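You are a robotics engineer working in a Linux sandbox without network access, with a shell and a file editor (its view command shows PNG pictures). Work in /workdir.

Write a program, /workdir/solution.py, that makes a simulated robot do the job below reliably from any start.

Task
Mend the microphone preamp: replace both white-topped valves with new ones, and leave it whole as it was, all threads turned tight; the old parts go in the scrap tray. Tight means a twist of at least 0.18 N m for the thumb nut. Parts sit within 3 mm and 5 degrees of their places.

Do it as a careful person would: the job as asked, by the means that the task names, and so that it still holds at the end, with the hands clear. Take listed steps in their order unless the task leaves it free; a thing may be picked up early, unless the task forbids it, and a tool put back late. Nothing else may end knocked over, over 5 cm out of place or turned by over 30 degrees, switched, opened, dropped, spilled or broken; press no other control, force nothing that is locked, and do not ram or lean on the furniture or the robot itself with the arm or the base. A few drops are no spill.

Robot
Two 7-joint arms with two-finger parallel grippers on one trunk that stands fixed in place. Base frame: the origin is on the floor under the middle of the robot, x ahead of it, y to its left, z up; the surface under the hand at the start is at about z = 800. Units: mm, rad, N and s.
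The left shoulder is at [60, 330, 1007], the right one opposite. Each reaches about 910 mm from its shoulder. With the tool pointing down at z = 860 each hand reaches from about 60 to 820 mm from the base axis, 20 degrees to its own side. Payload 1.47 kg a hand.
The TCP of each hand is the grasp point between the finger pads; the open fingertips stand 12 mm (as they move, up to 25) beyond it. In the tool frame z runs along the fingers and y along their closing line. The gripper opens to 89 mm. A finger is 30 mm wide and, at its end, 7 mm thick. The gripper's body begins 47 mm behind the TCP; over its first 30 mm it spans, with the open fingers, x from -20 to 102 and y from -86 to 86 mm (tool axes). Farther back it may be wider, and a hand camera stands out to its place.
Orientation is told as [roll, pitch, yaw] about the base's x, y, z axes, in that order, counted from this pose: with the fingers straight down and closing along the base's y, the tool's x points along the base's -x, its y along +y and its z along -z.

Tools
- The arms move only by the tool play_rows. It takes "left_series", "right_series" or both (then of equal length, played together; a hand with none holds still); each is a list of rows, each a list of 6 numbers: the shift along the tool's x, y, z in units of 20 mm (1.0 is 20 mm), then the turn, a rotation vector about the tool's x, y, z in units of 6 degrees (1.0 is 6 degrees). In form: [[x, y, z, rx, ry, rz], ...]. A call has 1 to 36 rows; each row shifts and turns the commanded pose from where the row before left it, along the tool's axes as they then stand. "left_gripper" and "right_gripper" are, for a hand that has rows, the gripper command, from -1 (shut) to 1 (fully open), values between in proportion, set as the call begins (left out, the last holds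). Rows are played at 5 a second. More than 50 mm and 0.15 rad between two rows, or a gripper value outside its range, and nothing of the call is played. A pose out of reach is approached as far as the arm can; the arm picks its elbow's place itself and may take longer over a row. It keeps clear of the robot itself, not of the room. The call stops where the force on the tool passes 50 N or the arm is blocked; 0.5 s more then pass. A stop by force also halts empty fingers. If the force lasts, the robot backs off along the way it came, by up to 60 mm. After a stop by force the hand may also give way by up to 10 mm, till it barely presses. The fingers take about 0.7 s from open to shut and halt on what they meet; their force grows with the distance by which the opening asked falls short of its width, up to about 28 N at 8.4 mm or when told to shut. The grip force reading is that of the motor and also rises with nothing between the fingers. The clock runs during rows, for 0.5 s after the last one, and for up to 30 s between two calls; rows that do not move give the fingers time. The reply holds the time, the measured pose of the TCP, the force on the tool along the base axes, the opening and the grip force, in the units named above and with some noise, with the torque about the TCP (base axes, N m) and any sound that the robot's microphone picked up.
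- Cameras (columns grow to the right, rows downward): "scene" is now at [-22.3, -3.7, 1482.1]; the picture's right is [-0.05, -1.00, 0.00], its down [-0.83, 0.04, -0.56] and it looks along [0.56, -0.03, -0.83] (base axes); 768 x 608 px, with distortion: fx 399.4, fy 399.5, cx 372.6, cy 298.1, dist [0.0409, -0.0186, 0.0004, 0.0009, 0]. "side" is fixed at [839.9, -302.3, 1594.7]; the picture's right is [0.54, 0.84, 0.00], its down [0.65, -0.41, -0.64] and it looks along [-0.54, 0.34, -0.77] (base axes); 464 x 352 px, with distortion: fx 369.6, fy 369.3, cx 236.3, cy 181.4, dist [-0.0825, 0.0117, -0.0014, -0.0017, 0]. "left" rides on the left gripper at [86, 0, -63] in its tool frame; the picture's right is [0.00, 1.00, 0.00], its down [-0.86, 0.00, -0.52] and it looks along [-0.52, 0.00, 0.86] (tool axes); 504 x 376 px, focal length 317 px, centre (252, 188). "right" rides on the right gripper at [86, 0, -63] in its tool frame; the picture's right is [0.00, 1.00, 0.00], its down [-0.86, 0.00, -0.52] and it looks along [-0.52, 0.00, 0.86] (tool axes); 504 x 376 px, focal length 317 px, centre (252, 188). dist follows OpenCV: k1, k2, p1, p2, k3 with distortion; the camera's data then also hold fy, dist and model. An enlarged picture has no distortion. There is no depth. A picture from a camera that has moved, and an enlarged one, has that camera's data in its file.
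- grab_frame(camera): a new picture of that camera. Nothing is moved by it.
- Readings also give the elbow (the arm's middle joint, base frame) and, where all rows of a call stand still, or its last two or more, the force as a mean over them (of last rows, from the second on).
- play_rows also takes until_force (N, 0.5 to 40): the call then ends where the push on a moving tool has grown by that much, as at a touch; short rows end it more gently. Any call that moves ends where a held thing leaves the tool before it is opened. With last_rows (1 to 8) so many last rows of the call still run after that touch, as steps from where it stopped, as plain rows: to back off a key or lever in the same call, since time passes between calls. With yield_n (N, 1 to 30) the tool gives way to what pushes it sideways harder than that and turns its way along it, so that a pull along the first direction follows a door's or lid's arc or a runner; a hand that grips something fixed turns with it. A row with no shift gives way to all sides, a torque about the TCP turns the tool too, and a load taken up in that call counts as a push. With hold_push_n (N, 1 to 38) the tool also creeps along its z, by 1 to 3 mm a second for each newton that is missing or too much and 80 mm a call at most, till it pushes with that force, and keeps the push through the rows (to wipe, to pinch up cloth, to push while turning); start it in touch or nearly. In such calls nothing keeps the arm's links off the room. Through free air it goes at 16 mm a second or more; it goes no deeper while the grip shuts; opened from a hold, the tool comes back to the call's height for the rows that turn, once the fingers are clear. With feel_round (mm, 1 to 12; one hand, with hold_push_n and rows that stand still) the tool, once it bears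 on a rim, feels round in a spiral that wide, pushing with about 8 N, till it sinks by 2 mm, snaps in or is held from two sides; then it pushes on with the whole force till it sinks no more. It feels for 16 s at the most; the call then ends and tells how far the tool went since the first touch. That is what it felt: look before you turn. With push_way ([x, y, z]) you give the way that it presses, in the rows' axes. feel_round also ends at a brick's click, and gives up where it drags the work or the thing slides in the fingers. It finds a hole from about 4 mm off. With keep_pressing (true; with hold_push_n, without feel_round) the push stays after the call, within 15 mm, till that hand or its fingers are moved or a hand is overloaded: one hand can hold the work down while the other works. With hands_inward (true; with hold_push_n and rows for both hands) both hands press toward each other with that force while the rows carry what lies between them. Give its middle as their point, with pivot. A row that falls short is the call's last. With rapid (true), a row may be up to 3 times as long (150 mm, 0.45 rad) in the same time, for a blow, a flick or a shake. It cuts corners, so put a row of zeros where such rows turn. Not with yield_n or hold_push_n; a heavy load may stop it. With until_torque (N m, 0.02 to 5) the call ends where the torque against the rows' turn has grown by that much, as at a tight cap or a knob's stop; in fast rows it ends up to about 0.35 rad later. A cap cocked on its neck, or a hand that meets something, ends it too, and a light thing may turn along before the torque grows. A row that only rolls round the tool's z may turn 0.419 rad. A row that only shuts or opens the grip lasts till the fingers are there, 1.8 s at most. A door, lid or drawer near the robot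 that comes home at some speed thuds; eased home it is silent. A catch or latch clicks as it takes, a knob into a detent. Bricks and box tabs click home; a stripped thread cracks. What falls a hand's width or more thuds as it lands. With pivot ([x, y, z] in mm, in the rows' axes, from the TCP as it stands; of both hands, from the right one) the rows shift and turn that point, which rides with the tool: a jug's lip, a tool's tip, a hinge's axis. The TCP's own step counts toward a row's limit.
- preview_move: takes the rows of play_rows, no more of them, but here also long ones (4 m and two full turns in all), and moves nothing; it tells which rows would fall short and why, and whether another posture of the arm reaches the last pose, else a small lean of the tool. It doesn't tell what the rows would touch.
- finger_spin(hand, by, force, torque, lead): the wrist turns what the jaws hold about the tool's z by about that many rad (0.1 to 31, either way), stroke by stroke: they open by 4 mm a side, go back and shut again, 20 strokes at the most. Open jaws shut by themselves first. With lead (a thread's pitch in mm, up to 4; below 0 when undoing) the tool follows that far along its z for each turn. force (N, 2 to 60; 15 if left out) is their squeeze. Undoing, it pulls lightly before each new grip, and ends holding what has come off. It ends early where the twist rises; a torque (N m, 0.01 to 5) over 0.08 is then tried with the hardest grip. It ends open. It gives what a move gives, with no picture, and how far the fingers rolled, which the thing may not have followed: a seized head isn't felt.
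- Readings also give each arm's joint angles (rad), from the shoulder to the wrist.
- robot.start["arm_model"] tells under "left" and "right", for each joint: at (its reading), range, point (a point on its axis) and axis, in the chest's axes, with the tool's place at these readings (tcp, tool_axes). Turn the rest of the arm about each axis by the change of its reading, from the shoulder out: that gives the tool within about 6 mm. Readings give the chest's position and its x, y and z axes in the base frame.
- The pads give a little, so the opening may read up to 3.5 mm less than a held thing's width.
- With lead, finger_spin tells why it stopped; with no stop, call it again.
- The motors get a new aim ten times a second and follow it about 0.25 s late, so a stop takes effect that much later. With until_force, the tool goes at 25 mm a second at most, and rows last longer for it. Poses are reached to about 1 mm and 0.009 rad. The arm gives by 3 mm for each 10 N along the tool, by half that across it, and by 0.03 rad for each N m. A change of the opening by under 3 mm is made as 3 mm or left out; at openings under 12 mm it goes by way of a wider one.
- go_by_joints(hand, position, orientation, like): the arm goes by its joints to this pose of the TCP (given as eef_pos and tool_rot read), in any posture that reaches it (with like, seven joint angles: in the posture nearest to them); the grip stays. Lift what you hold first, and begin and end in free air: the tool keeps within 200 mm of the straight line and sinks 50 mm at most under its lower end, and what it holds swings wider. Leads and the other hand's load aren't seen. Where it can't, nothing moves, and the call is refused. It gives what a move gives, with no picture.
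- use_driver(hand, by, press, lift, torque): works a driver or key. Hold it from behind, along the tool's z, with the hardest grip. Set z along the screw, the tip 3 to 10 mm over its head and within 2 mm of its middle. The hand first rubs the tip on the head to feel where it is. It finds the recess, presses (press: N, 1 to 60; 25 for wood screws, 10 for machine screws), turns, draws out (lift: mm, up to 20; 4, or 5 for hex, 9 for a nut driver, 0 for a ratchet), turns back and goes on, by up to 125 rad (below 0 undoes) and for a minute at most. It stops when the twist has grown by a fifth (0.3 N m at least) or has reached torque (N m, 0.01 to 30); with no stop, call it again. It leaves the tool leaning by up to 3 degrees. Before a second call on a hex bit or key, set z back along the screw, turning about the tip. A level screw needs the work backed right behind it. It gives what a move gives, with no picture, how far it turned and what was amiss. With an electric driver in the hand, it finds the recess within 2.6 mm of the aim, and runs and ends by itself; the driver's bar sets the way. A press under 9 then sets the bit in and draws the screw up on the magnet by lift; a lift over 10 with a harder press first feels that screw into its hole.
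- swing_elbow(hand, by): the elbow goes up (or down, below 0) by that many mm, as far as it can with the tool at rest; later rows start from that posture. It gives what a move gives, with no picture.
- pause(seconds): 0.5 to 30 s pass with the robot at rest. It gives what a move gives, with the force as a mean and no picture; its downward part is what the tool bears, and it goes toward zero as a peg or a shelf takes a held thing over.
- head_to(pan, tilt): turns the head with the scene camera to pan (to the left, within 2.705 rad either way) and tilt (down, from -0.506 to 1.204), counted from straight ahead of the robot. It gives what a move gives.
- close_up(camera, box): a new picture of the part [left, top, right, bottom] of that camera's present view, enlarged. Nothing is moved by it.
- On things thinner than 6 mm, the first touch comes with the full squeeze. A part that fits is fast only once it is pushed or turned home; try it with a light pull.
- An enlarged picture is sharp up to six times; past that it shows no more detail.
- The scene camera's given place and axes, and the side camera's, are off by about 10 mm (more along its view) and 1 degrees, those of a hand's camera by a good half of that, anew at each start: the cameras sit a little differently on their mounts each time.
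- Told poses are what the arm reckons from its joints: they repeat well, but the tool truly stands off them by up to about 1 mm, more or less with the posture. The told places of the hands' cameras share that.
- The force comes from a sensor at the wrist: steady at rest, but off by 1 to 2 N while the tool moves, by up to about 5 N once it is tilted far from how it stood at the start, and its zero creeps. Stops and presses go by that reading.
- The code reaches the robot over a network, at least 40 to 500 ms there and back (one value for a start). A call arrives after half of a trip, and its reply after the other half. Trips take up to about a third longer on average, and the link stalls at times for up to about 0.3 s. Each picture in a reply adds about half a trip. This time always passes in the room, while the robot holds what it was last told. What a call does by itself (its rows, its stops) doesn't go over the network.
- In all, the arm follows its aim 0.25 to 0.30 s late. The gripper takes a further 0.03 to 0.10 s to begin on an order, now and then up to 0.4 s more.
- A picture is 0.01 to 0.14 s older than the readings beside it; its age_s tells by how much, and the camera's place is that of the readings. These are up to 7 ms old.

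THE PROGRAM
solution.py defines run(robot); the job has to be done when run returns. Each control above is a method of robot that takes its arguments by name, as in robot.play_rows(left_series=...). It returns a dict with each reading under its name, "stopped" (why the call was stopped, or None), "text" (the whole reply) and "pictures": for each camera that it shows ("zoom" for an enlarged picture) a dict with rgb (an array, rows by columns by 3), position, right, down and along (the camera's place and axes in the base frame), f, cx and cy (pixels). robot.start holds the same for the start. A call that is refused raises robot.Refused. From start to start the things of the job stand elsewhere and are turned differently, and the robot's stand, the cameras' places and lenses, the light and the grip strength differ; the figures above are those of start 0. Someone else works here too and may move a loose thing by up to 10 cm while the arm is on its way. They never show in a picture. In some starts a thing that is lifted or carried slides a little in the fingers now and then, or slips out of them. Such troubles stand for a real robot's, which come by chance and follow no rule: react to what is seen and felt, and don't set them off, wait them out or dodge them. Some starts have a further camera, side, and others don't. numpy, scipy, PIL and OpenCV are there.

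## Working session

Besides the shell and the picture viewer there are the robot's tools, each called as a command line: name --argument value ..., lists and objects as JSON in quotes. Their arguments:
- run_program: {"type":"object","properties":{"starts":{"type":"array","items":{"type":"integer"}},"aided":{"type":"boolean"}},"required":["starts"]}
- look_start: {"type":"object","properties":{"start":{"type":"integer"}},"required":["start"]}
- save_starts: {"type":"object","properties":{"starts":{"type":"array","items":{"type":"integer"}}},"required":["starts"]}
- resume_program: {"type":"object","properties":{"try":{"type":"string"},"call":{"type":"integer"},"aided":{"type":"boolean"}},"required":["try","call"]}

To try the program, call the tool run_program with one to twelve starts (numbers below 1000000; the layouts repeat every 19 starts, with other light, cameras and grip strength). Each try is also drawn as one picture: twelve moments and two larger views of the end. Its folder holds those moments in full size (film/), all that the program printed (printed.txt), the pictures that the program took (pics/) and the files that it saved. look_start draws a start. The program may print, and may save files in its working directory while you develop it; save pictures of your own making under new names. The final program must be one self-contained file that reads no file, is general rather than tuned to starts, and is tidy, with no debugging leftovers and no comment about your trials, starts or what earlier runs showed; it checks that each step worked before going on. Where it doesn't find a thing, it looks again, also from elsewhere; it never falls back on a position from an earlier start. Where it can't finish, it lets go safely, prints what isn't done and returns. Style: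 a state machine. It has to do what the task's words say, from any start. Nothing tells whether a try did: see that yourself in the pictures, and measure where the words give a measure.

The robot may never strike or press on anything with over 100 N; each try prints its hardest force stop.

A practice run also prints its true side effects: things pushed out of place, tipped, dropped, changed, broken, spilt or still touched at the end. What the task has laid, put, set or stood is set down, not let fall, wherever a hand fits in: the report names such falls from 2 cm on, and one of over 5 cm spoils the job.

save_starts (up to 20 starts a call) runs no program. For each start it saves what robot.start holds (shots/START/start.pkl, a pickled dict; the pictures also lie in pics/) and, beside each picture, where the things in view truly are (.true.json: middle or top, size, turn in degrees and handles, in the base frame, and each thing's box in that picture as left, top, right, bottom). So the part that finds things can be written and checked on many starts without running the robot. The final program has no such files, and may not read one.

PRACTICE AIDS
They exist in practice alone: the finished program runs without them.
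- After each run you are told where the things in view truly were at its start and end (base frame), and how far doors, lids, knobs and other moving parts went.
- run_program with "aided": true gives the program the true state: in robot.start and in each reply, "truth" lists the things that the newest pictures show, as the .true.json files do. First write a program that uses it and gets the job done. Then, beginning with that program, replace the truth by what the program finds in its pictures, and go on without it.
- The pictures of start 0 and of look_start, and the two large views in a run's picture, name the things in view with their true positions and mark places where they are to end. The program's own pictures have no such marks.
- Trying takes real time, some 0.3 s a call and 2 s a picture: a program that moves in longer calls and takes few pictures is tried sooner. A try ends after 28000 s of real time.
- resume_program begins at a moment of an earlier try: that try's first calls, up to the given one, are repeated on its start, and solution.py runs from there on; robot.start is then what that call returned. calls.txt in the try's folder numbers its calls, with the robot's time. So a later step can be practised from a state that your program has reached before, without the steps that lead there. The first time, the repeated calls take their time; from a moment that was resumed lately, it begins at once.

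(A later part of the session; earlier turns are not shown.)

run_program --starts '[100,101,102,103,104,105,106,107,108,109,110,111]' --aided false

```text
start 100: the program ran to its end; ended at 993 s after 387 calls; force stops 0; side effects: none; picture: runs/033_start100/film.png
truly, at the start (base frame, mm): microphone preamp middle [373.0, 36.0, 869.0], turned 178.0 degrees; valve guard middle [374.0, 61.0, 889.0], turned 178.0 degrees; silver-topped valve middle [432.0, 214.0, 811.0], turned -36.0 degrees; silver-topped valve middle [401.0, 60.0, 884.0], turned 178.0 degrees; silver-topped valve middle [542.0, 150.0, 811.0], turned -111.0 degrees; silver-topped valve middle [305.0, 64.0, 884.0], turned 178.0 degrees; thumb nut middle [374.0, 61.0, 934.0], turned 178.0 degrees; white-topped valve middle [443.0, 58.0, 884.0], turned 178.0 degrees; white-topped valve middle [347.0, 62.0, 884.0], turned 178.0 degrees; scrap tray top [305.0, 170.0, 803.0], turned 180.0 degrees; scrap tray middle [305.0, 170.0, 815.0], turned 180.0 degrees; valve holder middle [446.0, 164.0, 808.0], turned 170.0 degrees; circuit board middle [460.0, -120.0, 850.0], turned 180.0 degrees; soldering iron middle [302.0, -202.0, 841.0], turned -90.0 degrees; circuit board holder middle [460.0, -120.0, 823.0], turned 180.0 degrees; soldering iron rest middle [300.0, -200.0, 825.0], turned -90.0 degrees
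truly, at the end (base frame, mm): microphone preamp middle [373.0, 36.0, 869.0], turned 178.0 degrees; valve guard middle [373.0, 61.0, 889.0], turned 178.0 degrees; silver-topped valve middle [347.0, 62.0, 884.0], turned -173.0 degrees; silver-topped valve middle [443.0, 58.0, 884.0], turned 178.0 degrees; thumb nut middle [374.0, 61.0, 934.0], turned -41.0 degrees; white-topped valve middle [274.0, 167.0, 814.0], turned -59.0 degrees; white-topped valve middle [321.0, 155.0, 813.0], turned 120.0 degrees; scrap tray top [305.0, 170.0, 803.0], turned 180.0 degrees; soldering iron middle [302.0, -202.0, 841.0], turned -90.0 degrees; soldering iron cord middle [247.0, -170.0, 809.0]; soldering iron rest middle [300.0, -200.0, 825.0], turned -90.0 degrees; tip temperature knob middle [302.0, -351.0, 846.0], turned to 0.0 degrees (shut 0.0, open 270.0); soldering station power switch middle [370.0, -349.0, 841.0], turned to -0.0 degrees (shut 0.0, open 48.0); circuit board middle [460.0, -120.0, 850.0], turned 180.0 degrees; soldering station middle [330.0, -430.0, 857.0], turned 180.0 degrees; circuit board holder middle [460.0, -120.0, 823.0], turned 180.0 degrees
truly, parts that move: lead tester test button slides from 0 (shut) to 3 (open) mm: -0 at the start, -0 to -0 on the way, -0 at the end; tip temperature knob turns from 0 (shut) to 270 (open) degrees: 0 at the start, 0 to 0 on the way, 0 at the end; soldering station power switch turns from 0 (shut) to 48 (open) degrees: -0 at the start, -0 to -0 on the way, -0 at the end
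fetch_nut: the nut was not between the fingers
The preamp is mended.

start 101: the program ran to its end; ended at 1280 s after 386 calls; force stops 0; side effects: none; picture: runs/033_start101/film.png
truly, at the start (base frame, mm): microphone preamp middle [415.0, -169.0, 869.0], turned 180.0 degrees; valve guard middle [415.0, -144.0, 889.0], turned 180.0 degrees; silver-topped valve middle [460.0, 28.0, 811.0], turned 40.0 degrees; silver-topped valve middle [686.0, -158.0, 810.0], turned -18.0 degrees; silver-topped valve middle [346.0, -144.0, 884.0], turned 180.0 degrees; thumb nut middle [415.0, -144.0, 934.0], turned 180.0 degrees; white-topped valve middle [388.0, -144.0, 884.0], turned 180.0 degrees; scrap tray top [355.0, -30.0, 803.0], turned 180.0 degrees; soldering iron middle [352.0, -402.0, 841.0], turned -90.0 degrees; scrap tray middle [355.0, -30.0, 815.0], turned 180.0 degrees; circuit board middle [510.0, -320.0, 850.0], turned 180.0 degrees; soldering iron cord middle [297.0, -370.0, 809.0]; soldering iron rest middle [350.0, -400.0, 825.0], turned -90.0 degrees; circuit board holder middle [510.0, -320.0, 823.0], turned 180.0 degrees; solder wire reel middle [540.0, -418.0, 831.0], turned -90.0 degrees
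truly, at the end (base frame, mm): microphone preamp middle [415.0, -169.0, 869.0], turned -180.0 degrees; valve guard middle [415.0, -145.0, 889.0], turned -180.0 degrees; silver-topped valve middle [388.0, -144.0, 884.0], turned 52.0 degrees; silver-topped valve middle [484.0, -144.0, 884.0], turned 137.0 degrees; thumb nut middle [415.0, -144.0, 934.0], turned -32.0 degrees; white-topped valve middle [373.0, -38.0, 814.0], turned 150.0 degrees; white-topped valve middle [326.0, -34.0, 814.0], turned -29.0 degrees; scrap tray top [355.0, -30.0, 803.0], turned -180.0 degrees; soldering iron middle [352.0, -402.0, 841.0], turned -90.0 degrees; soldering iron cord middle [297.0, -370.0, 809.0]; soldering iron rest middle [350.0, -400.0, 825.0], turned -90.0 degrees; tip temperature knob middle [352.0, -551.0, 846.0], turned to 0.0 degrees (shut 0.0, open 270.0); circuit board middle [510.0, -320.0, 850.0], turned 180.0 degrees; soldering station power switch middle [420.0, -549.0, 841.0], turned to -0.0 degrees (shut 0.0, open 48.0); circuit board holder middle [510.0, -320.0, 823.0], turned 180.0 degrees; soldering station middle [380.0, -630.0, 857.0], turned 180.0 degrees
truly, parts that move: lead tester test button slides from 0 (shut) to 3 (open) mm: -0 at the start, -0 to -0 on the way, -0 at the end; tip temperature knob turns from 0 (shut) to 270 (open) degrees: 0 at the start, 0 to 0 on the way, 0 at the end; soldering station power switch turns from 0 (shut) to 48 (open) degrees: -0 at the start, -0 to -0 on the way, -0 at the end
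fetch_valve: the valve was not between the fingers
The preamp is mended.

start 102: the program ran to its end; ended at 1188 s after 370 calls; force stops 0; side effects: none; picture: runs/033_start102/film.png
truly, at the start (base frame, mm): microphone preamp middle [515.0, -119.0, 869.0], turned 180.0 degrees; valve guard middle [515.0, -94.0, 889.0], turned 180.0 degrees; silver-topped valve middle [665.0, -92.0, 811.0], turned -100.0 degrees; silver-topped valve middle [689.0, 60.0, 811.0], turned 28.0 degrees; thumb nut middle [515.0, -94.0, 934.0], turned 180.0 degrees; scrap tray top [455.0, 20.0, 803.0], turned 180.0 degrees; soldering iron middle [452.0, -352.0, 841.0], turned -90.0 degrees; soldering iron cord middle [397.0, -320.0, 809.0]; scrap tray middle [455.0, 20.0, 815.0], turned 180.0 degrees; soldering iron rest middle [450.0, -350.0, 825.0], turned -90.0 degrees
truly, at the end (base frame, mm): microphone preamp middle [515.0, -118.0, 869.0], turned -180.0 degrees; valve guard middle [515.0, -94.0, 889.0], turned 180.0 degrees; silver-topped valve middle [584.0, -94.0, 884.0], turned 173.0 degrees; silver-topped valve middle [488.0, -94.0, 884.0], turned 180.0 degrees; silver-topped valve middle [446.0, -94.0, 884.0], turned -180.0 degrees; thumb nut middle [515.0, -94.0, 934.0], turned -42.0 degrees; white-topped valve middle [482.0, 13.0, 814.0], turned 15.0 degrees; white-topped valve middle [427.0, 13.0, 814.0], turned -14.0 degrees; scrap tray top [455.0, 20.0, 803.0], turned -180.0 degrees; soldering iron cord middle [397.0, -320.0, 809.0]; soldering iron middle [452.0, -352.0, 841.0], turned -90.0 degrees; soldering iron rest middle [450.0, -350.0, 825.0], turned -90.0 degrees; tip temperature knob middle [452.0, -501.0, 846.0],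 turned to 0.0 degrees (shut 0.0, open 270.0); soldering station power switch middle [520.0, -499.0, 841.0], turned to -0.0 degrees (shut 0.0, open 48.0); soldering station middle [480.0, -580.0, 857.0], turned 180.0 degrees
truly, parts that move: lead tester test button slides from 0 (shut) to 3 (open) mm: -0 at the start, -0 to -0 on the way, -0 at the end; tip temperature knob turns from 0 (shut) to 270 (open) degrees: 0 at the start, 0 to 0 on the way, 0 at the end; soldering station power switch turns from 0 (shut) to 48 (open) degrees: -0 at the start, -0 to -0 on the way, -0 at the end
The preamp is mended.

start 103: the program ran to its end; ended at 969 s after 357 calls; force stops 0; side effects: none; picture: runs/033_start103/film.png
truly, at the start (base frame, mm): microphone preamp middle [445.0, -62.0, 869.0], turned 177.0 degrees; valve guard middle [446.0, -38.0, 889.0], turned 177.0 degrees; silver-topped valve middle [560.0, 118.0, 811.0], turned -23.0 degrees; silver-topped valve middle [648.0, 90.0, 811.0], turned -51.0 degrees; silver-topped valve middle [377.0, -35.0, 884.0], turned 177.0 degrees; thumb nut middle [446.0, -38.0, 934.0], turned 177.0 degrees; white-topped valve middle [419.0, -37.0, 884.0], turned 177.0 degrees; scrap tray top [405.0, 70.0, 803.0], turned 180.0 degrees; soldering iron middle [402.0, -302.0, 841.0], turned -90.0 degrees; soldering iron cord middle [347.0, -270.0, 809.0]; soldering iron rest middle [400.0, -300.0, 825.0], turned -90.0 degrees; circuit board middle [560.0, -220.0, 850.0], turned 180.0 degrees; scrap tray middle [405.0, 70.0, 815.0], turned 180.0 degrees; circuit board holder middle [560.0, -220.0, 823.0], turned 180.0 degrees; tip temperature knob middle [402.0, -451.0, 846.0], turned to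 0.0 degrees (shut 0.0, open 270.0); valve holder middle [550.0, 70.0, 808.0], turned 180.0 degrees
truly, at the end (base frame, mm): microphone preamp middle [445.0, -62.0, 869.0], turned 177.0 degrees; valve guard middle [446.0, -37.0, 889.0], turned 177.0 degrees; silver-topped valve middle [419.0, -36.0, 884.0], turned 175.0 degrees; silver-topped valve middle [515.0, -41.0, 884.0], turned 164.0 degrees; silver-topped valve middle [377.0, -35.0, 884.0], turned 177.0 degrees; thumb nut middle [446.0, -38.0, 934.0], turned -43.0 degrees; white-topped valve middle [428.0, 61.0, 814.0], turned 148.0 degrees; white-topped valve middle [379.0, 65.0, 814.0], turned 149.0 degrees; scrap tray top [405.0, 70.0, 803.0], turned -180.0 degrees; soldering iron middle [402.0, -302.0, 841.0], turned -90.0 degrees; soldering iron cord middle [347.0, -270.0, 809.0]; soldering iron rest middle [400.0, -300.0, 825.0], turned -90.0 degrees; tip temperature knob middle [402.0, -451.0, 846.0], turned to 0.0 degrees (shut 0.0, open 270.0); soldering station power switch middle [470.0, -449.0, 841.0], turned to -0.0 degrees (shut 0.0, open 48.0); soldering station middle [430.0, -530.0, 857.0], turned 180.0 degrees; circuit board middle [560.0, -220.0, 850.0], turned 180.0 degrees
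truly, parts that move: tip temperature knob turns from 0 (shut) to 270 (open) degrees: 0 at the start, 0 to 0 on the way, 0 at the end; lead tester test button slides from 0 (shut) to 3 (open) mm: -0 at the start, -0 to -0 on the way, -0 at the end; soldering station power switch turns from 0 (shut) to 48 (open) degrees: -0 at the start, -0 to -0 on the way, -0 at the end
The preamp is mended.

start 104: the program ran to its end; ended at 1101 s after 361 calls; force stops 0; side effects: none; picture: runs/033_start104/film.png
truly, at the start (base frame, mm): microphone preamp middle [515.0, -69.0, 869.0], turned 180.0 degrees; valve guard middle [515.0, -44.0, 889.0], turned 180.0 degrees; silver-topped valve middle [682.0, 31.0, 810.0], turned -105.0 degrees; silver-topped valve middle [542.0, -44.0, 884.0], turned 180.0 degrees; silver-topped valve middle [744.0, 12.0, 811.0], turned -130.0 degrees; silver-topped valve middle [446.0, -44.0, 884.0], turned 180.0 degrees; thumb nut middle [515.0, -44.0, 934.0], turned 180.0 degrees; white-topped valve middle [488.0, -44.0, 884.0], turned 180.0 degrees; scrap tray top [455.0, 70.0, 803.0], turned 180.0 degrees; soldering iron middle [452.0, -302.0, 841.0], turned -90.0 degrees; soldering iron cord middle [397.0, -270.0, 809.0]; scrap tray middle [455.0, 70.0, 815.0], turned 180.0 degrees; soldering iron rest middle [450.0, -300.0, 825.0], turned -90.0 degrees; circuit board middle [610.0, -220.0, 850.0], turned 180.0 degrees; circuit board holder middle [610.0, -220.0, 823.0], turned 180.0 degrees; tip temperature knob middle [452.0, -451.0, 846.0], turned to 0.0 degrees (shut 0.0, open 270.0)
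truly, at the end (base frame, mm): microphone preamp middle [515.0, -68.0, 869.0], turned -180.0 degrees; valve guard middle [515.0, -43.0, 889.0], turned -180.0 degrees; silver-topped valve middle [488.0, -44.0, 884.0], turned 136.0 degrees; silver-topped valve middle [584.0, -44.0, 884.0], turned 168.0 degrees; silver-topped valve middle [446.0, -44.0, 884.0], turned -180.0 degrees; thumb nut middle [515.0, -44.0, 934.0], turned -10.0 degrees; white-topped valve middle [479.0, 70.0, 814.0], turned 179.0 degrees; white-topped valve middle [430.0, 70.0, 814.0], turned 165.0 degrees; scrap tray top [455.0, 70.0, 803.0], turned -180.0 degrees; soldering iron cord middle [397.0, -270.0, 809.0]; soldering iron middle [452.0, -302.0, 841.0], turned -90.0 degrees; soldering iron rest middle [450.0, -300.0, 825.0], turned -90.0 degrees; tip temperature knob middle [452.0, -451.0, 846.0], turned to 0.0 degrees (shut 0.0, open 270.0); soldering station power switch middle [520.0, -449.0, 841.0], turned to -0.0 degrees (shut 0.0, open 48.0); soldering station middle [480.0, -530.0, 857.0], turned 180.0 degrees
truly, parts that move: tip temperature knob turns from 0 (shut) to 270 (open) degrees: 0 at the start, 0 to 0 on the way, 0 at the end; lead tester test button slides from 0 (shut) to 3 (open) mm: -0 at the start, -0 to -0 on the way, -0 at the end; soldering station power switch turns from 0 (shut) to 48 (open) degrees: -0 at the start, -0 to -0 on the way, -0 at the end
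The preamp is mended.

start 105: the program ran to its end; ended at 1153 s after 407 calls; force stops 0; side effects: none; picture: runs/033_start105/film.png
truly, at the start (base frame, mm): microphone preamp middle [497.0, -117.0, 869.0], turned -177.0 degrees; valve guard middle [496.0, -93.0, 889.0], turned -177.0 degrees; silver-topped valve middle [305.0, -82.0, 811.0], turned 73.0 degrees; silver-topped valve middle [523.0, -92.0, 884.0], turned -177.0 degrees; silver-topped valve middle [458.0, 75.0, 811.0], turned 156.0 degrees; silver-topped valve middle [427.0, -96.0, 884.0], turned -177.0 degrees; thumb nut middle [496.0, -93.0, 934.0], turned -177.0 degrees; white-topped valve middle [565.0, -90.0, 884.0], turned -177.0 degrees; white-topped valve middle [469.0, -94.0, 884.0], turned -177.0 degrees; scrap tray top [355.0, 20.0, 803.0], turned 180.0 degrees; soldering iron middle [352.0, -352.0, 841.0], turned -90.0 degrees; circuit board middle [510.0, -270.0, 850.0], turned 180.0 degrees; soldering iron cord middle [297.0, -320.0, 809.0]; soldering iron rest middle [350.0, -350.0, 825.0], turned -90.0 degrees; circuit board holder middle [510.0, -270.0, 823.0], turned 180.0 degrees; scrap tray middle [355.0, 20.0, 815.0], turned 180.0 degrees
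truly, at the end (base frame, mm): microphone preamp middle [497.0, -117.0, 869.0], turned -177.0 degrees; valve guard middle [496.0, -93.0, 889.0], turned -177.0 degrees; silver-topped valve middle [469.0, -94.0, 884.0], turned 172.0 degrees; silver-topped valve middle [523.0, -91.0, 884.0], turned -177.0 degrees; silver-topped valve middle [567.0, -89.0, 885.0], turned 168.0 degrees; silver-topped valve middle [427.0, -96.0, 884.0], turned -177.0 degrees; thumb nut middle [496.0, -93.0, 934.0], turned -16.0 degrees; white-topped valve middle [329.0, 13.0, 814.0], turned 0.0 degrees; white-topped valve middle [378.0, 26.0, 814.0], turned -15.0 degrees; scrap tray top [355.0, 20.0, 803.0], turned -180.0 degrees; soldering iron middle [352.0, -352.0, 841.0], turned -90.0 degrees; soldering iron cord middle [297.0, -320.0, 809.0]; soldering iron rest middle [350.0, -350.0, 825.0], turned -90.0 degrees; tip temperature knob middle [352.0, -501.0, 846.0], turned to 0.0 degrees (shut 0.0, open 270.0); soldering station power switch middle [420.0, -499.0, 841.0], turned to -0.0 degrees (shut 0.0, open 48.0); soldering station middle [380.0, -580.0, 857.0], turned 180.0 degrees
truly, parts that move: lead tester test button slides from 0 (shut) to 3 (open) mm: -0 at the start, -0 to -0 on the way, -0 at the end; tip temperature knob turns from 0 (shut) to 270 (open) degrees: 0 at the start, 0 to 0 on the way, 0 at the end; soldering station power switch turns from 0 (shut) to 48 (open) degrees: -0 at the start, -0 to -0 on the way, -0 at the end
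The preamp is mended.

start 106: the program ran to its end; ended at 1100 s after 382 calls; force stops 0; side effects: none; picture: runs/033_start106/film.png
truly, at the start (base frame, mm): microphone preamp middle [532.0, -10.0, 869.0], turned 180.0 degrees; valve guard middle [532.0, 14.0, 889.0], turned 180.0 degrees; silver-topped valve middle [702.0, 174.0, 811.0], turned 117.0 degrees; silver-topped valve middle [559.0, 14.0, 884.0], turned 180.0 degrees; silver-topped valve middle [703.0, 95.0, 811.0], turned -99.0 degrees; thumb nut middle [532.0, 14.0, 934.0], turned 180.0 degrees; white-topped valve middle [505.0, 14.0, 884.0], turned 180.0 degrees; scrap tray top [451.0, 131.0, 803.0], turned -14.0 degrees; soldering iron middle [452.0, -252.0, 841.0], turned -90.0 degrees; soldering iron cord middle [397.0, -220.0, 809.0]; soldering iron rest middle [450.0, -250.0, 825.0], turned -90.0 degrees; circuit board middle [610.0, -170.0, 850.0], turned 180.0 degrees; scrap tray middle [451.0, 131.0, 815.0], turned -14.0 degrees; tip temperature knob middle [452.0, -401.0, 846.0], turned to 0.0 degrees (shut 0.0, open 270.0); circuit board holder middle [610.0, -170.0, 823.0], turned 180.0 degrees; soldering station power switch middle [520.0, -399.0, 841.0], turned to -0.0 degrees (shut 0.0, open 48.0)
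truly, at the end (base frame, mm): microphone preamp middle [532.0, -10.0, 869.0], turned 180.0 degrees; valve guard middle [532.0, 14.0, 889.0], turned -180.0 degrees; silver-topped valve middle [505.0, 15.0, 884.0], turned -180.0 degrees; silver-topped valve middle [559.0, 14.0, 884.0], turned 180.0 degrees; silver-topped valve middle [601.0, 14.0, 884.0], turned 180.0 degrees; silver-topped valve middle [463.0, 15.0, 884.0], turned 180.0 degrees; thumb nut middle [532.0, 14.0, 934.0], turned 163.0 degrees; white-topped valve middle [475.0, 123.0, 814.0], turned -179.0 degrees; white-topped valve middle [425.0, 134.0, 814.0], turned -29.0 degrees; scrap tray top [451.0, 131.0, 803.0], turned -14.0 degrees; soldering iron cord middle [397.0, -220.0, 809.0]; soldering iron middle [452.0, -252.0, 841.0], turned -90.0 degrees; soldering iron rest middle [450.0, -250.0, 825.0], turned -90.0 degrees; tip temperature knob middle [452.0, -401.0, 846.0], turned to 0.0 degrees (shut 0.0, open 270.0); soldering station power switch middle [520.0, -399.0, 841.0], turned to -0.0 degrees (shut 0.0, open 48.0); soldering station middle [480.0, -480.0, 857.0], turned 180.0 degrees
truly, parts that move: tip temperature knob turns from 0 (shut) to 270 (open) degrees: 0 at the start, 0 to 0 on the way, 0 at the end; soldering station power switch turns from 0 (shut) to 48 (open) degrees: -0 at the start, -0 to -0 on the way, -0 at the end; lead tester test button slides from 0 (shut) to 3 (open) mm: -0 at the start, -0 to -0 on the way, -0 at the end
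The preamp is mended.

start 107: the program ran to its end; ended at 962 s after 360 calls; force stops 0; side effects: none; picture: runs/033_start107/film.png
truly, at the start (base frame, mm): microphone preamp middle [415.0, -19.0, 869.0], turned 180.0 degrees; valve guard middle [415.0, 6.0, 889.0], turned 180.0 degrees; silver-topped valve middle [592.0, 26.0, 811.0], turned -91.0 degrees; silver-topped valve middle [442.0, 6.0, 884.0], turned 180.0 degrees; silver-topped valve middle [590.0, 93.0, 811.0], turned 32.0 degrees; silver-topped valve middle [346.0, 6.0, 884.0], turned 180.0 degrees; thumb nut middle [415.0, 6.0, 934.0], turned 180.0 degrees; white-topped valve middle [484.0, 6.0, 884.0], turned 180.0 degrees; white-topped valve middle [388.0, 6.0, 884.0], turned 180.0 degrees; scrap tray top [355.0, 120.0, 803.0], turned 180.0 degrees; soldering iron middle [352.0, -252.0, 841.0], turned -90.0 degrees; circuit board middle [510.0, -170.0, 850.0], turned 180.0 degrees; circuit board holder middle [510.0, -170.0, 823.0], turned 180.0 degrees; soldering iron cord middle [297.0, -220.0, 809.0]; soldering iron rest middle [350.0, -250.0, 825.0], turned -90.0 degrees; scrap tray middle [355.0, 120.0, 815.0], turned 180.0 degrees
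truly, at the end (base frame, mm): microphone preamp middle [415.0, -18.0, 869.0], turned -180.0 degrees; valve guard middle [416.0, 6.0, 889.0], turned -180.0 degrees; silver-topped valve middle [388.0, 6.0, 884.0], turned -180.0 degrees; silver-topped valve middle [442.0, 6.0, 884.0], turned -180.0 degrees; silver-topped valve middle [484.0, 6.0, 884.0], turned 167.0 degrees; silver-topped valve middle [346.0, 6.0, 884.0], turned -180.0 degrees; thumb nut middle [415.0, 6.0, 934.0], turned -89.0 degrees; white-topped valve middle [320.0, 119.0, 813.0], turned -44.0 degrees; white-topped valve middle [372.0, 112.0, 814.0], turned -30.0 degrees; scrap tray top [355.0, 120.0, 803.0], turned -180.0 degrees; soldering iron middle [352.0, -252.0, 841.0], turned -90.0 degrees; soldering iron cord middle [297.0, -220.0, 809.0]; soldering iron rest middle [350.0, -250.0, 825.0], turned -90.0 degrees; tip temperature knob middle [352.0, -401.0, 846.0], turned to 0.0 degrees (shut 0.0, open 270.0); soldering station power switch middle [420.0, -399.0, 841.0], turned to -0.0 degrees (shut 0.0, open 48.0); soldering station middle [380.0, -480.0, 857.0], turned 180.0 degrees
truly, parts that move: lead tester test button slides from 0 (shut) to 3 (open) mm: -0 at the start, -0 to -0 on the way, -0 at the end; tip temperature knob turns from 0 (shut) to 270 (open) degrees: 0 at the start, 0 to 0 on the way, 0 at the end; soldering station power switch turns from 0 (shut) to 48 (open) degrees: -0 at the start, -0 to -0 on the way, -0 at the end
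The preamp is mended.

start 108: the program ran to its end; ended at 4089 s after 774 calls; force stops 1, the hardest at 50 N; side effects: none; picture: runs/033_start108/film.png
truly, at the start (base frame, mm): microphone preamp middle [515.0, -69.0, 869.0], turned 180.0 degrees; valve guard middle [515.0, -44.0, 889.0], turned 180.0 degrees; silver-topped valve middle [698.0, 93.0, 811.0], turned 106.0 degrees; silver-topped valve middle [620.0, 132.0, 811.0], turned 141.0 degrees; thumb nut middle [515.0, -44.0, 934.0], turned 180.0 degrees; scrap tray top [455.0, 70.0, 803.0], turned 180.0 degrees; soldering iron middle [452.0, -302.0, 841.0], turned -90.0 degrees; soldering iron cord middle [397.0, -270.0, 809.0]; soldering iron rest middle [450.0, -300.0, 825.0], turned -90.0 degrees; circuit board middle [610.0, -220.0, 850.0], turned 180.0 degrees; scrap tray middle [455.0, 70.0, 815.0], turned 180.0 degrees; tip temperature knob middle [452.0, -451.0, 846.0], turned to 0.0 degrees (shut 0.0, open 270.0); circuit board holder middle [610.0, -220.0, 823.0], turned 180.0 degrees; soldering station power switch middle [520.0, -449.0, 841.0], turned to -0.0 degrees (shut 0.0, open 48.0)
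truly, at the end (base frame, mm): microphone preamp middle [515.0, -68.0, 869.0], turned -180.0 degrees; valve guard middle [516.0, -44.0, 889.0], turned -180.0 degrees; silver-topped valve middle [584.0, -44.0, 884.0], turned 179.0 degrees; silver-topped valve middle [488.0, -44.0, 885.0], turned 164.0 degrees; thumb nut middle [515.0, -44.0, 934.0], turned 117.0 degrees; white-topped valve middle [478.0, 75.0, 814.0], turned -1.0 degrees; white-topped valve middle [433.0, 69.0, 814.0], turned 166.0 degrees; scrap tray top [455.0, 70.0, 803.0], turned -180.0 degrees; soldering iron cord middle [397.0, -270.0, 809.0]; soldering iron middle [452.0, -302.0, 841.0], turned -90.0 degrees; soldering iron rest middle [450.0, -300.0, 825.0], turned -90.0 degrees; tip temperature knob middle [452.0, -451.0, 846.0], turned to 0.0 degrees (shut 0.0, open 270.0); soldering station power switch middle [520.0, -449.0, 841.0], turned to -0.0 degrees (shut 0.0, open 48.0); soldering station middle [480.0, -530.0, 857.0], turned 180.0 degrees
truly, parts that move: tip temperature knob turns from 0 (shut) to 270 (open) degrees: 0 at the start, 0 to 0 on the way, 0 at the end; soldering station power switch turns from 0 (shut) to 48 (open) degrees: -0 at the start, -0 to -0 on the way, -0 at the end; lead tester test button slides from 0 (shut) to 3 (open) mm: -0 at the start, -0 to -0 on the way, -0 at the end
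screw_on: the nut slipped from the fingers
screw_on: the nut did not run down its thread and turn tight
screw_on: the nut did not run down its thread and turn tight
screw_on: the nut did not run down its thread and turn tight
screw_on: the nut did not run down its thread and turn tight
screw_on: the nut did not run down its thread and turn tight
screw_on: the nut did not run down its thread and turn tight
screw_on: the nut did not run down its thread and turn tight
screw_on: the nut did not run down its thread and turn tight
screw_on: the nut did not run down its thread and turn tight
screw_on: the nut did not run down its thread and turn tight
Not done: the thumb nut is not back on and tight.

start 109: the program ran to its end; ended at 1091 s after 414 calls; force stops 0; side effects: none; picture: runs/033_start109/film.png
truly, at the start (base frame, mm): microphone preamp middle [453.0, -2.0, 869.0], turned 180.0 degrees; valve guard middle [453.0, 22.0, 889.0], turned 180.0 degrees; silver-topped valve middle [620.0, 105.0, 811.0], turned 83.0 degrees; silver-topped valve middle [480.0, 22.0, 884.0], turned 180.0 degrees; silver-topped valve middle [484.0, 99.0, 811.0], turned 131.0 degrees; silver-topped valve middle [384.0, 23.0, 884.0], turned 180.0 degrees; thumb nut middle [453.0, 22.0, 934.0], turned 180.0 degrees; white-topped valve middle [426.0, 22.0, 884.0], turned 180.0 degrees; scrap tray top [394.0, 137.0, 803.0], turned 180.0 degrees; soldering iron middle [402.0, -252.0, 841.0], turned -90.0 degrees; scrap tray middle [394.0, 137.0, 815.0], turned 180.0 degrees; soldering iron cord middle [347.0, -220.0, 809.0]; soldering iron rest middle [400.0, -250.0, 825.0], turned -90.0 degrees; circuit board middle [560.0, -170.0, 850.0], turned 180.0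 degrees; valve holder middle [539.0, 136.0, 808.0], turned 180.0 degrees; circuit board holder middle [560.0, -170.0, 823.0], turned 180.0 degrees
truly, at the end (base frame, mm): microphone preamp middle [453.0, -2.0, 869.0], turned 180.0 degrees; valve guard middle [453.0, 23.0, 889.0], turned 180.0 degrees; silver-topped valve middle [426.0, 23.0, 884.0], turned 180.0 degrees; silver-topped valve middle [522.0, 22.0, 884.0], turned -166.0 degrees; thumb nut middle [453.0, 22.0, 934.0], turned -53.0 degrees; white-topped valve middle [415.0, 131.0, 814.0], turned 149.0 degrees; white-topped valve middle [368.0, 133.0, 814.0], turned 149.0 degrees; scrap tray top [394.0, 137.0, 803.0], turned 180.0 degrees; soldering iron middle [402.0, -252.0, 841.0], turned -90.0 degrees; soldering iron cord middle [347.0, -220.0, 809.0]; soldering iron rest middle [400.0, -250.0, 825.0], turned -90.0 degrees; tip temperature knob middle [402.0, -401.0, 846.0], turned to 0.0 degrees (shut 0.0, open 270.0); soldering station power switch middle [470.0, -399.0, 841.0], turned to -0.0 degrees (shut 0.0, open 48.0); soldering station middle [430.0, -480.0, 857.0], turned 180.0 degrees; scrap tray middle [394.0, 137.0, 815.0], turned 180.0 degrees; circuit board middle [560.0, -170.0, 850.0], turned 180.0 degrees
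truly, parts that move: tip temperature knob turns from 0 (shut) to 270 (open) degrees: 0 at the start, 0 to 0 on the way, 0 at the end; lead tester test button slides from 0 (shut) to 3 (open) mm: -0 at the start, -0 to -0 on the way, -0 at the end; soldering station power switch turns from 0 (shut) to 48 (open) degrees: -0 at the start, -0 to -0 on the way, -0 at the end
The preamp is mended.

start 110: the program ran to its end; ended at 1018 s after 378 calls; force stops 0; side effects: none; picture: runs/033_start110/film.png
truly, at the start (base frame, mm): microphone preamp middle [409.0, -62.0, 869.0], turned 178.0 degrees; valve guard middle [410.0, -37.0, 889.0], turned 178.0 degrees; silver-topped valve middle [571.0, -72.0, 811.0], turned 37.0 degrees; silver-topped valve middle [580.0, 75.0, 811.0], turned -5.0 degrees; thumb nut middle [410.0, -37.0, 934.0], turned 178.0 degrees; scrap tray top [355.0, 70.0, 803.0], turned 180.0 degrees; soldering iron middle [352.0, -302.0, 841.0], turned -90.0 degrees; scrap tray middle [355.0, 70.0, 815.0], turned 180.0 degrees; circuit board middle [510.0, -220.0, 850.0], turned 180.0 degrees; valve holder middle [519.0, 98.0, 808.0], turned -178.0 degrees; soldering iron cord middle [297.0, -270.0, 809.0]; soldering iron rest middle [350.0, -300.0, 825.0], turned -90.0 degrees; circuit board holder middle [510.0, -220.0, 823.0], turned 180.0 degrees
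truly, at the end (base frame, mm): microphone preamp middle [409.0, -62.0, 869.0], turned 178.0 degrees; valve guard middle [410.0, -37.0, 889.0], turned 177.0 degrees; silver-topped valve middle [383.0, -36.0, 884.0], turned -171.0 degrees; silver-topped valve middle [479.0, -39.0, 884.0], turned -173.0 degrees; silver-topped valve middle [341.0, -35.0, 884.0], turned 178.0 degrees; thumb nut middle [410.0, -37.0, 934.0], turned -76.0 degrees; white-topped valve middle [330.0, 71.0, 814.0], turned -45.0 degrees; white-topped valve middle [379.0, 76.0, 814.0], turned -179.0 degrees; scrap tray top [355.0, 70.0, 803.0], turned -180.0 degrees; soldering iron middle [352.0, -302.0, 841.0], turned -90.0 degrees; soldering iron cord middle [297.0, -270.0, 809.0]; soldering iron rest middle [350.0, -300.0, 825.0], turned -90.0 degrees; tip temperature knob middle [352.0, -451.0, 846.0], turned to 0.0 degrees (shut 0.0, open 270.0); soldering station power switch middle [420.0, -449.0, 841.0], turned to -0.0 degrees (shut 0.0, open 48.0); soldering station middle [380.0, -530.0, 857.0], turned 180.0 degrees; circuit board middle [510.0, -220.0, 850.0], turned 180.0 degrees
truly, parts that move: lead tester test button slides from 0 (shut) to 3 (open) mm: -0 at the start, -0 to -0 on the way, -0 at the end; tip temperature knob turns from 0 (shut) to 270 (open) degrees: 0 at the start, 0 to 0 on the way, 0 at the end; soldering station power switch turns from 0 (shut) to 48 (open) degrees: -0 at the start, -0 to -0 on the way, -0 at the end
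The preamp is mended.

start 111: the program ran to its end; ended at 1111 s after 410 calls; force stops 0; side effects: none; picture: runs/033_start111/film.png
truly, at the start (base frame, mm): microphone preamp middle [565.0, -119.0, 869.0], turned 180.0 degrees; valve guard middle [565.0, -94.0, 889.0], turned 180.0 degrees; silver-topped valve middle [727.0, 88.0, 811.0], turned -22.0 degrees; silver-topped valve middle [592.0, -94.0, 884.0], turned 180.0 degrees; silver-topped valve middle [633.0, 49.0, 810.0], turned 57.0 degrees; thumb nut middle [565.0, -94.0, 934.0], turned 180.0 degrees; white-topped valve middle [538.0, -94.0, 884.0], turned 180.0 degrees; scrap tray top [505.0, 20.0, 803.0], turned 180.0 degrees; soldering iron middle [502.0, -352.0, 841.0], turned -90.0 degrees; soldering iron cord middle [447.0, -320.0, 809.0]; soldering iron rest middle [500.0, -350.0, 825.0], turned -90.0 degrees; scrap tray middle [505.0, 20.0, 815.0], turned 180.0 degrees; tip temperature knob middle [502.0, -501.0, 846.0], turned to 0.0 degrees (shut 0.0, open 270.0)
truly, at the end (base frame, mm): microphone preamp middle [565.0, -119.0, 869.0], turned 180.0 degrees; valve guard middle [565.0, -94.0, 889.0], turned -180.0 degrees; silver-topped valve middle [538.0, -94.0, 884.0], turned -180.0 degrees; silver-topped valve middle [634.0, -94.0, 884.0], turned -163.0 degrees; silver-topped valve middle [496.0, -94.0, 884.0], turned 180.0 degrees; thumb nut middle [565.0, -94.0, 934.0], turned 155.0 degrees; white-topped valve middle [531.0, 13.0, 814.0], turned -165.0 degrees; white-topped valve middle [481.0, 19.0, 814.0], turned -15.0 degrees; scrap tray top [505.0, 20.0, 803.0], turned -180.0 degrees; soldering iron cord middle [447.0, -320.0, 809.0]; soldering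 iron middle [502.0, -352.0, 841.0], turned -90.0 degrees; soldering iron rest middle [500.0, -350.0, 825.0], turned -90.0 degrees; tip temperature knob middle [502.0, -501.0, 846.0], turned to 0.0 degrees (shut 0.0, open 270.0)
truly, parts that move: tip temperature knob turns from 0 (shut) to 270 (open) degrees: 0 at the start, 0 to 0 on the way, 0 at the end; lead tester test button slides from 0 (shut) to 3 (open) mm: -0 at the start, -0 to -0 on the way, -0 at the end; soldering station power switch turns from 0 (shut) to 48 (open) degrees: -0 at the start, -0 to -0 on the way, -0 at the end
The preamp is mended.
```

```bash
cd /workdir; ls runs/033_start108 | head; cat lg.py; cat runs/033_start108/printed.txt; wc -l runs/033_start108/calls.txt; grep -n "finger_spin" runs/033_start108/calls.txt | cut -c1-260
```

```text
calls.txt
film
film.png
pics
printed.txt
solution.py
import sys,glob,re
# usage: lg.py run state [count] [occurrence]   |  lg.py run -N (tail)
L=open(glob.glob(f'/workdir/runs/{sys.argv[1]}*/log.txt')[0]).read().split('\n')
if sys.argv[2][0]=='-':
    e=next((i for i,l in enumerate(L) if l.startswith(('FAILED','things'))),len(L)); L=L[max(0,e+int(sys.argv[2])):e]
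elif sys.argv[2].isdigit():
    i=[k for k,l in enumerate(L) if l.startswith(sys.argv[2]+' ')][0]; L=L[i:i+int(sys.argv[3])]
else:
    i=[k for k,l in enumerate(L) if l.startswith('===== '+sys.argv[2])][int(sys.argv[4]) if len(sys.argv)>4 else 0]; L=L[i:i+(int(sys.argv[3]) if len(sys.argv)>3 else 15)]
for l in L:
    w=l.split()
    if len(w)>3 and w[1] in('close_up','grab_frame'): l=' '.join([w[0],w[2][0],w[3]])
    l=re.sub(r' q \[.*| el \[[^]]*\]| \d+s play_r|serie=\d+ |; the commanded.*| socket None|stopped in row \d+ \(\w+ hand\): ','',l).replace(', ',',')
    l=re.sub(r'the force on the tool changed.*','TOUCH',l); l=re.sub(r' +',' ',l)
    print(l[:200])
screw_on: the nut slipped from the fingers
screw_on: the nut did not run down its thread and turn tight
screw_on: the nut did not run down its thread and turn tight
screw_on: the nut did not run down its thread and turn tight
screw_on: the nut did not run down its thread and turn tight
screw_on: the nut did not run down its thread and turn tight
screw_on: the nut did not run down its thread and turn tight
screw_on: the nut did not run down its thread and turn tight
screw_on: the nut did not run down its thread and turn tight
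screw_on: the nut did not run down its thread and turn tight
screw_on: the nut did not run down its thread and turn tight
Not done: the thumb nut is not back on and tight.
774 runs/033_start108/calls.txt
81:81 194.1 s finger_spin
82:82 266.8 s finger_spin
83:83 310.9 s finger_spin
382:382 900.2 s finger_spin
383:383 968.5 s finger_spin
384:384 1036.5 s finger_spin
385:385 1098.9 s finger_spin
386:386 1162.0 s finger_spin
387:387 1164.4 s finger_spin
401:401 1193.4 s finger_spin
428:428 1298.9 s finger_spin
429:429 1361.4 s finger_spin
430:430 1429.2 s finger_spin
431:431 1496.7 s finger_spin
432:432 1558.8 s finger_spin
433:433 1621.6 s finger_spin
447:447 1650.6 s finger_spin
470:470 1750.7 s finger_spin
471:471 1814.6 s finger_spin
472:472 1876.6 s finger_spin
473:473 1944.2 s finger_spin
474:474 2007.1 s finger_spin
475:475 2028.3 s finger_spin
486:486 2051.4 s finger_spin
513:513 2156.9 s finger_spin
514:514 2224.4 s finger_spin
515:515 2292.3 s finger_spin
526:526 2315.2 s finger_spin
549:549 2415.4 s finger_spin
550:550 2483.4 s finger_spin
551:551 2551.8 s finger_spin
552:552 2614.3 s finger_spin
553:553 2682.1 s finger_spin
554:554 2684.5 s finger_spin
568:568 2713.8 s finger_spin
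591:591 2814.5 s finger_spin
592:592 2882.4 s finger_spin
593:593 2884.8 s finger_spin
607:607 2914.1 s finger_spin
637:637 3026.3 s finger_spin
638:638 3094.5 s finger_spin
639:639 3156.0 s finger_spin
640:640 3182.9 s finger_spin
651:651 3205.6 s finger_spin
674:674 3305.7 s finger_spin
675:675 3373.7 s finger_spin
676:676 3441.8 s finger_spin
677:677 3509.4 s finger_spin
678:678 3511.8 s finger_spin
692:692 3540.8 s finger_spin
716:716 3642.1 s finger_spin
717:717 3709.3 s finger_spin
718:718 3772.6 s finger_spin
719:719 3835.1 s finger_spin
720:720 3837.5 s finger_spin
734:734 3866.7 s finger_spin
764:764 3979.6 s finger_spin
765:765 4047.4 s finger_spin
766:766 4073.7 s finger_spin
```

View /workdir/runs/033_start108/film.png

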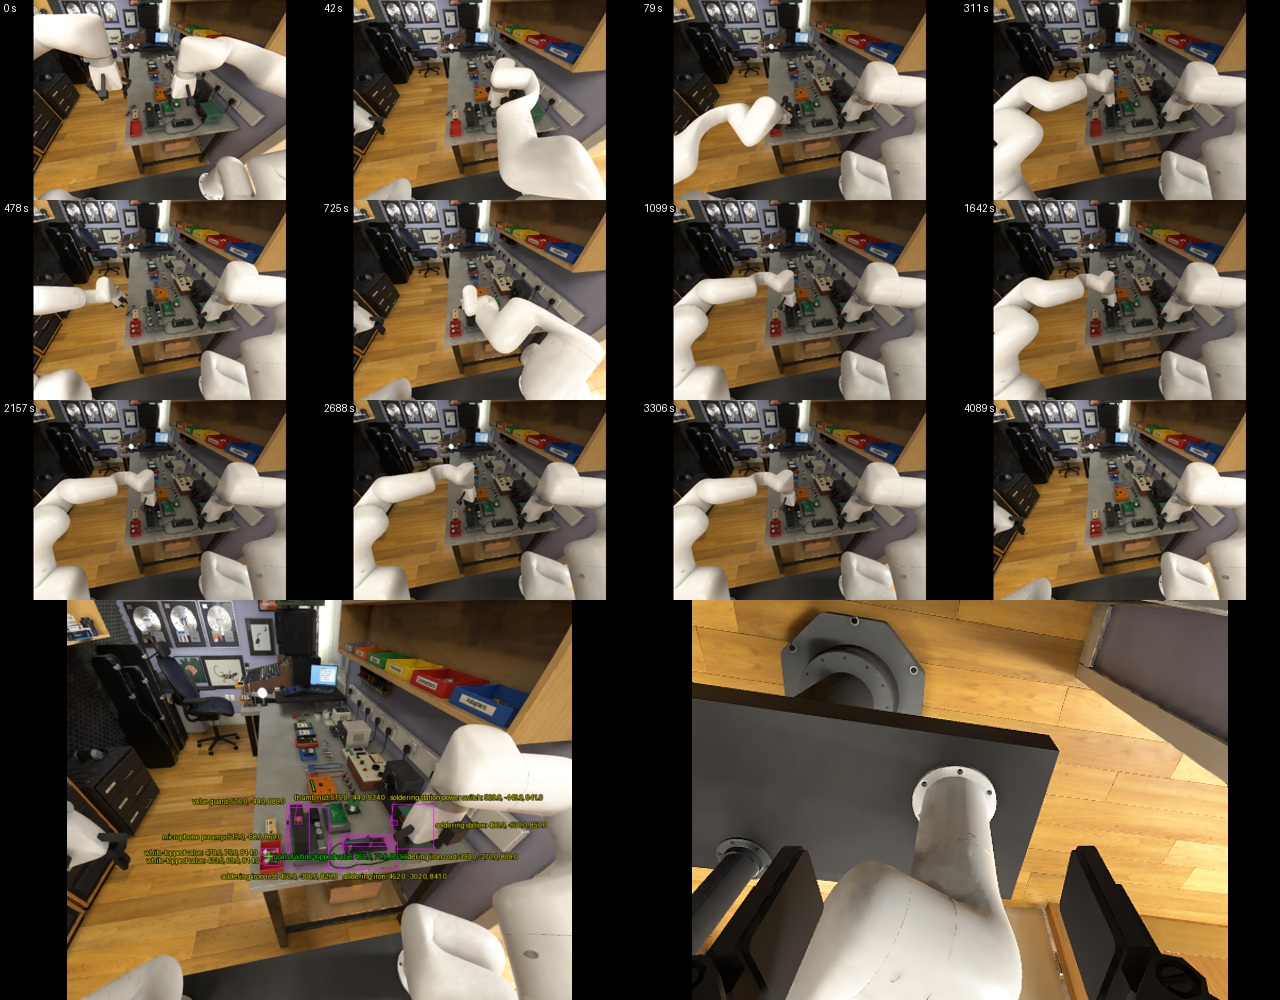

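```bash
cd /workdir && cat z_dev.py; sed -n 335,450p runs/033_start108/calls.txt | tr '\n' ';'; ls runs/033_start108/pics | tail -40 | tr '\n' ' '
```

```text
# ---- development hooks
import pickle, traceback, re as _re, io as _io, glob as _glob
np.set_printoptions(precision=1, suppress=True, linewidth=170)
SPY_HELD = False
_LOG = open('log.txt', 'w'); _VIEWS = []; _STATES = {}; _NOW = dict(state='', job=None)
def log(*a): print(*a, file=_LOG, flush=True)
def _truth(rep):
    return ' '.join(f"{t['name'].split()[0][:6]}{t['name'].split()[-1][:3]}{[round(float(c)) for c in t['centre']]}y{t.get('yaw')}t{t.get('tilt')}".replace(' ', '')
                    for t in rep.get('truth', []) if 'centre' in t and any(k in t['name'] for k in ('topped', 'nut', 'guard', 'tray', 'valve holder', 'microphone')))
class _Spy:
    def __init__(self, robot): self._r = robot; self.start = robot.start; self.Refused = robot.Refused; self.n = 0; self.last_truth = None; self.last = None
    def __getattr__(self, name):
        def f(**k):
            self.n += 1
            try: rep = getattr(self._r, name)(**k)
            except self._r.Refused as e:
                log(self.n, name, 'REFUSED', e); self.n -= 1; raise
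            h = k.get('hand') or k.get('camera') or ('left' if 'left_series' in k else 'right')
            opts = {a: (len(b) if 'series' in a else round(b, 2) if isinstance(b, float) else b) for a, b in k.items() if a not in ('push_way', 'position', 'orientation', 'like', 'hand', 'camera')}
            if name in ('grab_frame', 'close_up'): log(self.n, name, h, f'#{len(_VIEWS)}', _truth(rep))
            elif name == 'preview_move': log(self.n, name, rep['text'][:200])
            elif h + '_eef_pos' in rep:
                self.last = rep
                log(self.n, f"{rep['time']:.0f}s", name[:6], h[0], ' '.join(f"{a.split('_')[-1][:5]}={b}" for a, b in opts.items()), rep[h + '_eef_pos'], 'w', rep[h + '_gripper_width'], 'F', rep[h + '_force'], 'el', [int(e) for e in rep[h + '_elbow']],
                    rep.get('fingers rolled', ''), ' '.join(_re.findall(r'heard: .*', rep['text'])), (rep['stopped'] or '')[:160], 'q', [round(q, 2) for q in rep[h + '_joint angles']])
            self.last_truth = rep.get('truth')
            job = _NOW['job']
            if SPY_HELD and name == 'play_rows' and job and self.start.get('truth'):
                hand = getattr(job, h)
                if hand.load is not None:
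                    self.n += 1
                    T = [t for t in self._r.grab_frame(camera=h).get('truth', []) if 'centre' in t and hand.load.name.split()[-1].replace('valve', 'topped') in t['name']]
                    p = np.array(rep[h + '_eef_pos']); A = Rotation.from_euler("xyz", rep[h + '_tool_rot']).as_matrix() @ downward(np.pi)
                    if T:
                        t = min(T, key=lambda t: np.linalg.norm(t['centre'] - p)); log('   HELD', hand.load.name, (t['centre'] - p) @ A, 'tilt', t['tilt'], 'lean', round(np.arccos(min(1, -A[2, 2])) / DEG), 'yaw', round(wrap(t['yaw'] * DEG - bearing(A[:, 1]) + np.pi / 2) / DEG), 'c', t['centre'])
            return rep
        return f
_view = Hand.view
def _keep(self, target=None, reach=None):
    v = _view(self, target, reach)
    _VIEWS.append(dict(state=_NOW['state'], hand=self.name, picture=v.picture, mount=self.mount.copy(), blinds=[cv2.convexHull(np.float32(v.project(b)), returnPoints=False).ravel() for b in v.blinds], target=target, stud=(self.bench.stud.x, self.bench.stud.y, self.bench.stud.yaw), pose=self.measured(), truth=self.link.robot.last_truth, opening=self.opening, call=self.link.robot.n))
    _VIEWS[-1]['blinds'] = [b[i] for b, i in zip(v.blinds, _VIEWS[-1]['blinds'])]
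    return v
Hand.view = _keep
class _P(pickle.Pickler):
    def persistent_id(self, o):
        if isinstance(o, _Spy): return 'robot'
        if isinstance(o, type) and o.__module__ == Job.__module__: return o.__name__
class _U(pickle.Unpickler):
    def persistent_load(self, i): return self.robot if i == 'robot' else globals()[i]
_step = Job.step
def _logged(self, state):
    n = self.link.robot.n
    _NOW['state'] = state.__name__; state.__name__ != 'decide' and log('=====', state.__name__, 'call', n, ''.join(c[0] for c in self.bench.sockets.values()))
    self.trouble, tr = None if state.__name__ != 'recover' else Trouble('x'), self.trouble
    keep = self.link.reply; self.link.reply = {k: v for k, v in keep.items() if k not in ('pictures', 'truth')}
    b = _io.BytesIO(); _P(b).dump(self); self.link.reply = keep; self.trouble = tr
    import zlib; n in _STATES or _STATES.setdefault(n, (state.__name__, zlib.compress(b.getvalue(), 1)))
    def traced():
        try: return state()
        except Trouble as e: log('TROUBLE', e); raise
        except Exception: log('BUG', traceback.format_exc()); raise
    traced.__name__ = state.__name__
    return _step(self, state if state.__name__ == 'give_up' else traced)
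Job.step = _logged
def load_job(run, call, robot):
    import zlib
    name, data = pickle.load(open(_glob.glob(f'/workdir/runs/{run}*/states.pkl')[0], 'rb'))[call]
    u = _U(_io.BytesIO(zlib.decompress(data))); u.robot = robot
    return u.load(), name
def run(robot):
    spy = _Spy(robot)
    try:
        if robot.start['time'] > 0:
            run_name, call = open('/workdir/resume.txt').read().split()[:2]
            spy.start = dict(pickle.load(open('/workdir/shots/19/start.pkl', 'rb')), truth=robot.start.get('truth'))
            job, name = load_job(run_name, int(call), spy); spy.n = int(call); _NOW['job'] = job
            if not hasattr(job.bench, 'front'): job.bench.front = 300.0; job.bench.bare = job.bench.free.copy()
            if not hasattr(job.bench, 'guard_fell'): job.bench.guard_fell = job.guard_rolled = False
            if 'EXPERIMENT' in globals(): return EXPERIMENT(job)
            state = getattr(job, name)
            while state is not None: state = job.step(state)
        else:
            job = _NOW['job'] = Job(spy); job.run()
    except Exception as e:
        print('FAILED in', _NOW['state'], repr(e)); log('FAILED', traceback.format_exc())
    finally:
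        log('things', [(t.name, t.spot.xy, round(t.spot.yaw / DEG)) for t in _NOW['job'].bench.things])
        pickle.dump(_VIEWS, open('views.pkl', 'wb')); pickle.dump(_STATES, open('states.pkl', 'wb'))
335 759.6 s play_rows;336 761.2 s play_rows;337 763.0 s play_rows;338 764.6 s play_rows;339 766.2 s play_rows;340 767.9 s play_rows;341 770.7 s play_rows;342 773.1 s play_rows;343 773.2 s close_up;344 775.0 s play_rows;345 776.6 s play_rows;346 776.7 s grab_frame;347 778.2 s play_rows;348 779.6 s play_rows;349 779.7 s grab_frame;350 781.3 s play_rows;351 782.7 s play_rows;352 782.8 s grab_frame;353 785.2 s play_rows;354 787.3 s play_rows;355 787.4 s grab_frame;356 788.9 s play_rows;357 790.3 s play_rows;358 790.4 s grab_frame;359 802.7 s play_rows;360 804.3 s play_rows;361 804.4 s close_up;362 806.5 s play_rows;363 807.5 s play_rows;364 809.3 s play_rows;365 811.1 s play_rows;366 812.9 s play_rows;367 814.7 s play_rows;368 816.3 s play_rows;369 817.9 s play_rows;370 819.1 s play_rows;371 823.9 s play_rows;372 825.5 s play_rows;373 826.5 s play_rows;374 827.5 s play_rows;375 828.5 s play_rows;376 831.8 s play_rows;377 834.5 s play_rows;378 836.7 s play_rows;379 838.1 s play_rows;380 839.3 s play_rows;381 840.3 s play_rows;382 900.2 s finger_spin;383 968.5 s finger_spin;384 1036.5 s finger_spin;385 1098.9 s finger_spin;386 1162.0 s finger_spin;387 1164.4 s finger_spin;388 1166.0 s play_rows;389 1167.4 s play_rows;390 1168.8 s play_rows;391 1170.4 s play_rows;392 1172.7 s play_rows;393 1174.7 s play_rows;394 1176.7 s play_rows;395 1178.7 s play_rows;396 1178.8 s close_up;397 1180.9 s play_rows;398 1181.9 s play_rows;399 1182.9 s play_rows;400 1184.9 s play_rows;401 1193.4 s finger_spin;402 1194.8 s play_rows;403 1196.6 s play_rows;404 1198.7 s play_rows;405 1200.5 s play_rows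;406 1202.3 s play_rows;407 1204.1 s play_rows;408 1205.3 s play_rows;409 1206.3 s play_rows;410 1211.1 s play_rows;411 1212.7 s play_rows;412 1213.7 s play_rows;413 1214.7 s play_rows;414 1215.7 s play_rows;415 1218.0 s play_rows;416 1219.6 s play_rows;417 1222.8 s play_rows;418 1225.0 s play_rows;419 1226.0 s play_rows;420 1227.0 s play_rows;421 1228.0 s play_rows;422 1230.8 s play_rows;423 1233.4 s play_rows;424 1235.6 s play_rows;425 1237.0 s play_rows;426 1238.0 s play_rows;427 1239.0 s play_rows;428 1298.9 s finger_spin;429 1361.4 s finger_spin;430 1429.2 s finger_spin;431 1496.7 s finger_spin;432 1558.8 s finger_spin;433 1621.6 s finger_spin;434 1623.0 s play_rows;435 1624.4 s play_rows;436 1626.0 s play_rows;437 1627.6 s play_rows;438 1629.9 s play_rows;439 1631.9 s play_rows;440 1633.9 s play_rows;441 1635.9 s play_rows;442 1636.0 s close_up;443 1638.0 s play_rows;444 1639.0 s play_rows;445 1640.1 s play_rows;446 1642.1 s play_rows;447 1650.6 s finger_spin;448 1652.0 s play_rows;449 1653.8 s play_rows;450 1655.9 s play_rows;332_zoom.json 332_zoom.png 333_zoom.json 333_zoom.png 365_zoom.json 365_zoom.png 368_zoom.json 368_zoom.png 381_zoom.json 381_zoom.png 384_left.json 384_left.png 387_left.json 387_left.png 390_left.json 390_left.png 393_left.json 393_left.png 396_left.json 396_left.png 399_zoom.json 399_zoom.png 440_zoom.json 440_zoom.png 490_zoom.json 490_zoom.png 533_zoom.json 533_zoom.png 575_zoom.json 575_zoom.png 620_zoom.json 620_zoom.png 660_zoom.json 660_zoom.png 705_zoom.json 705_zoom.png 748_zoom.json 748_zoom.png 791_zoom.json 791_zoom.png 
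```

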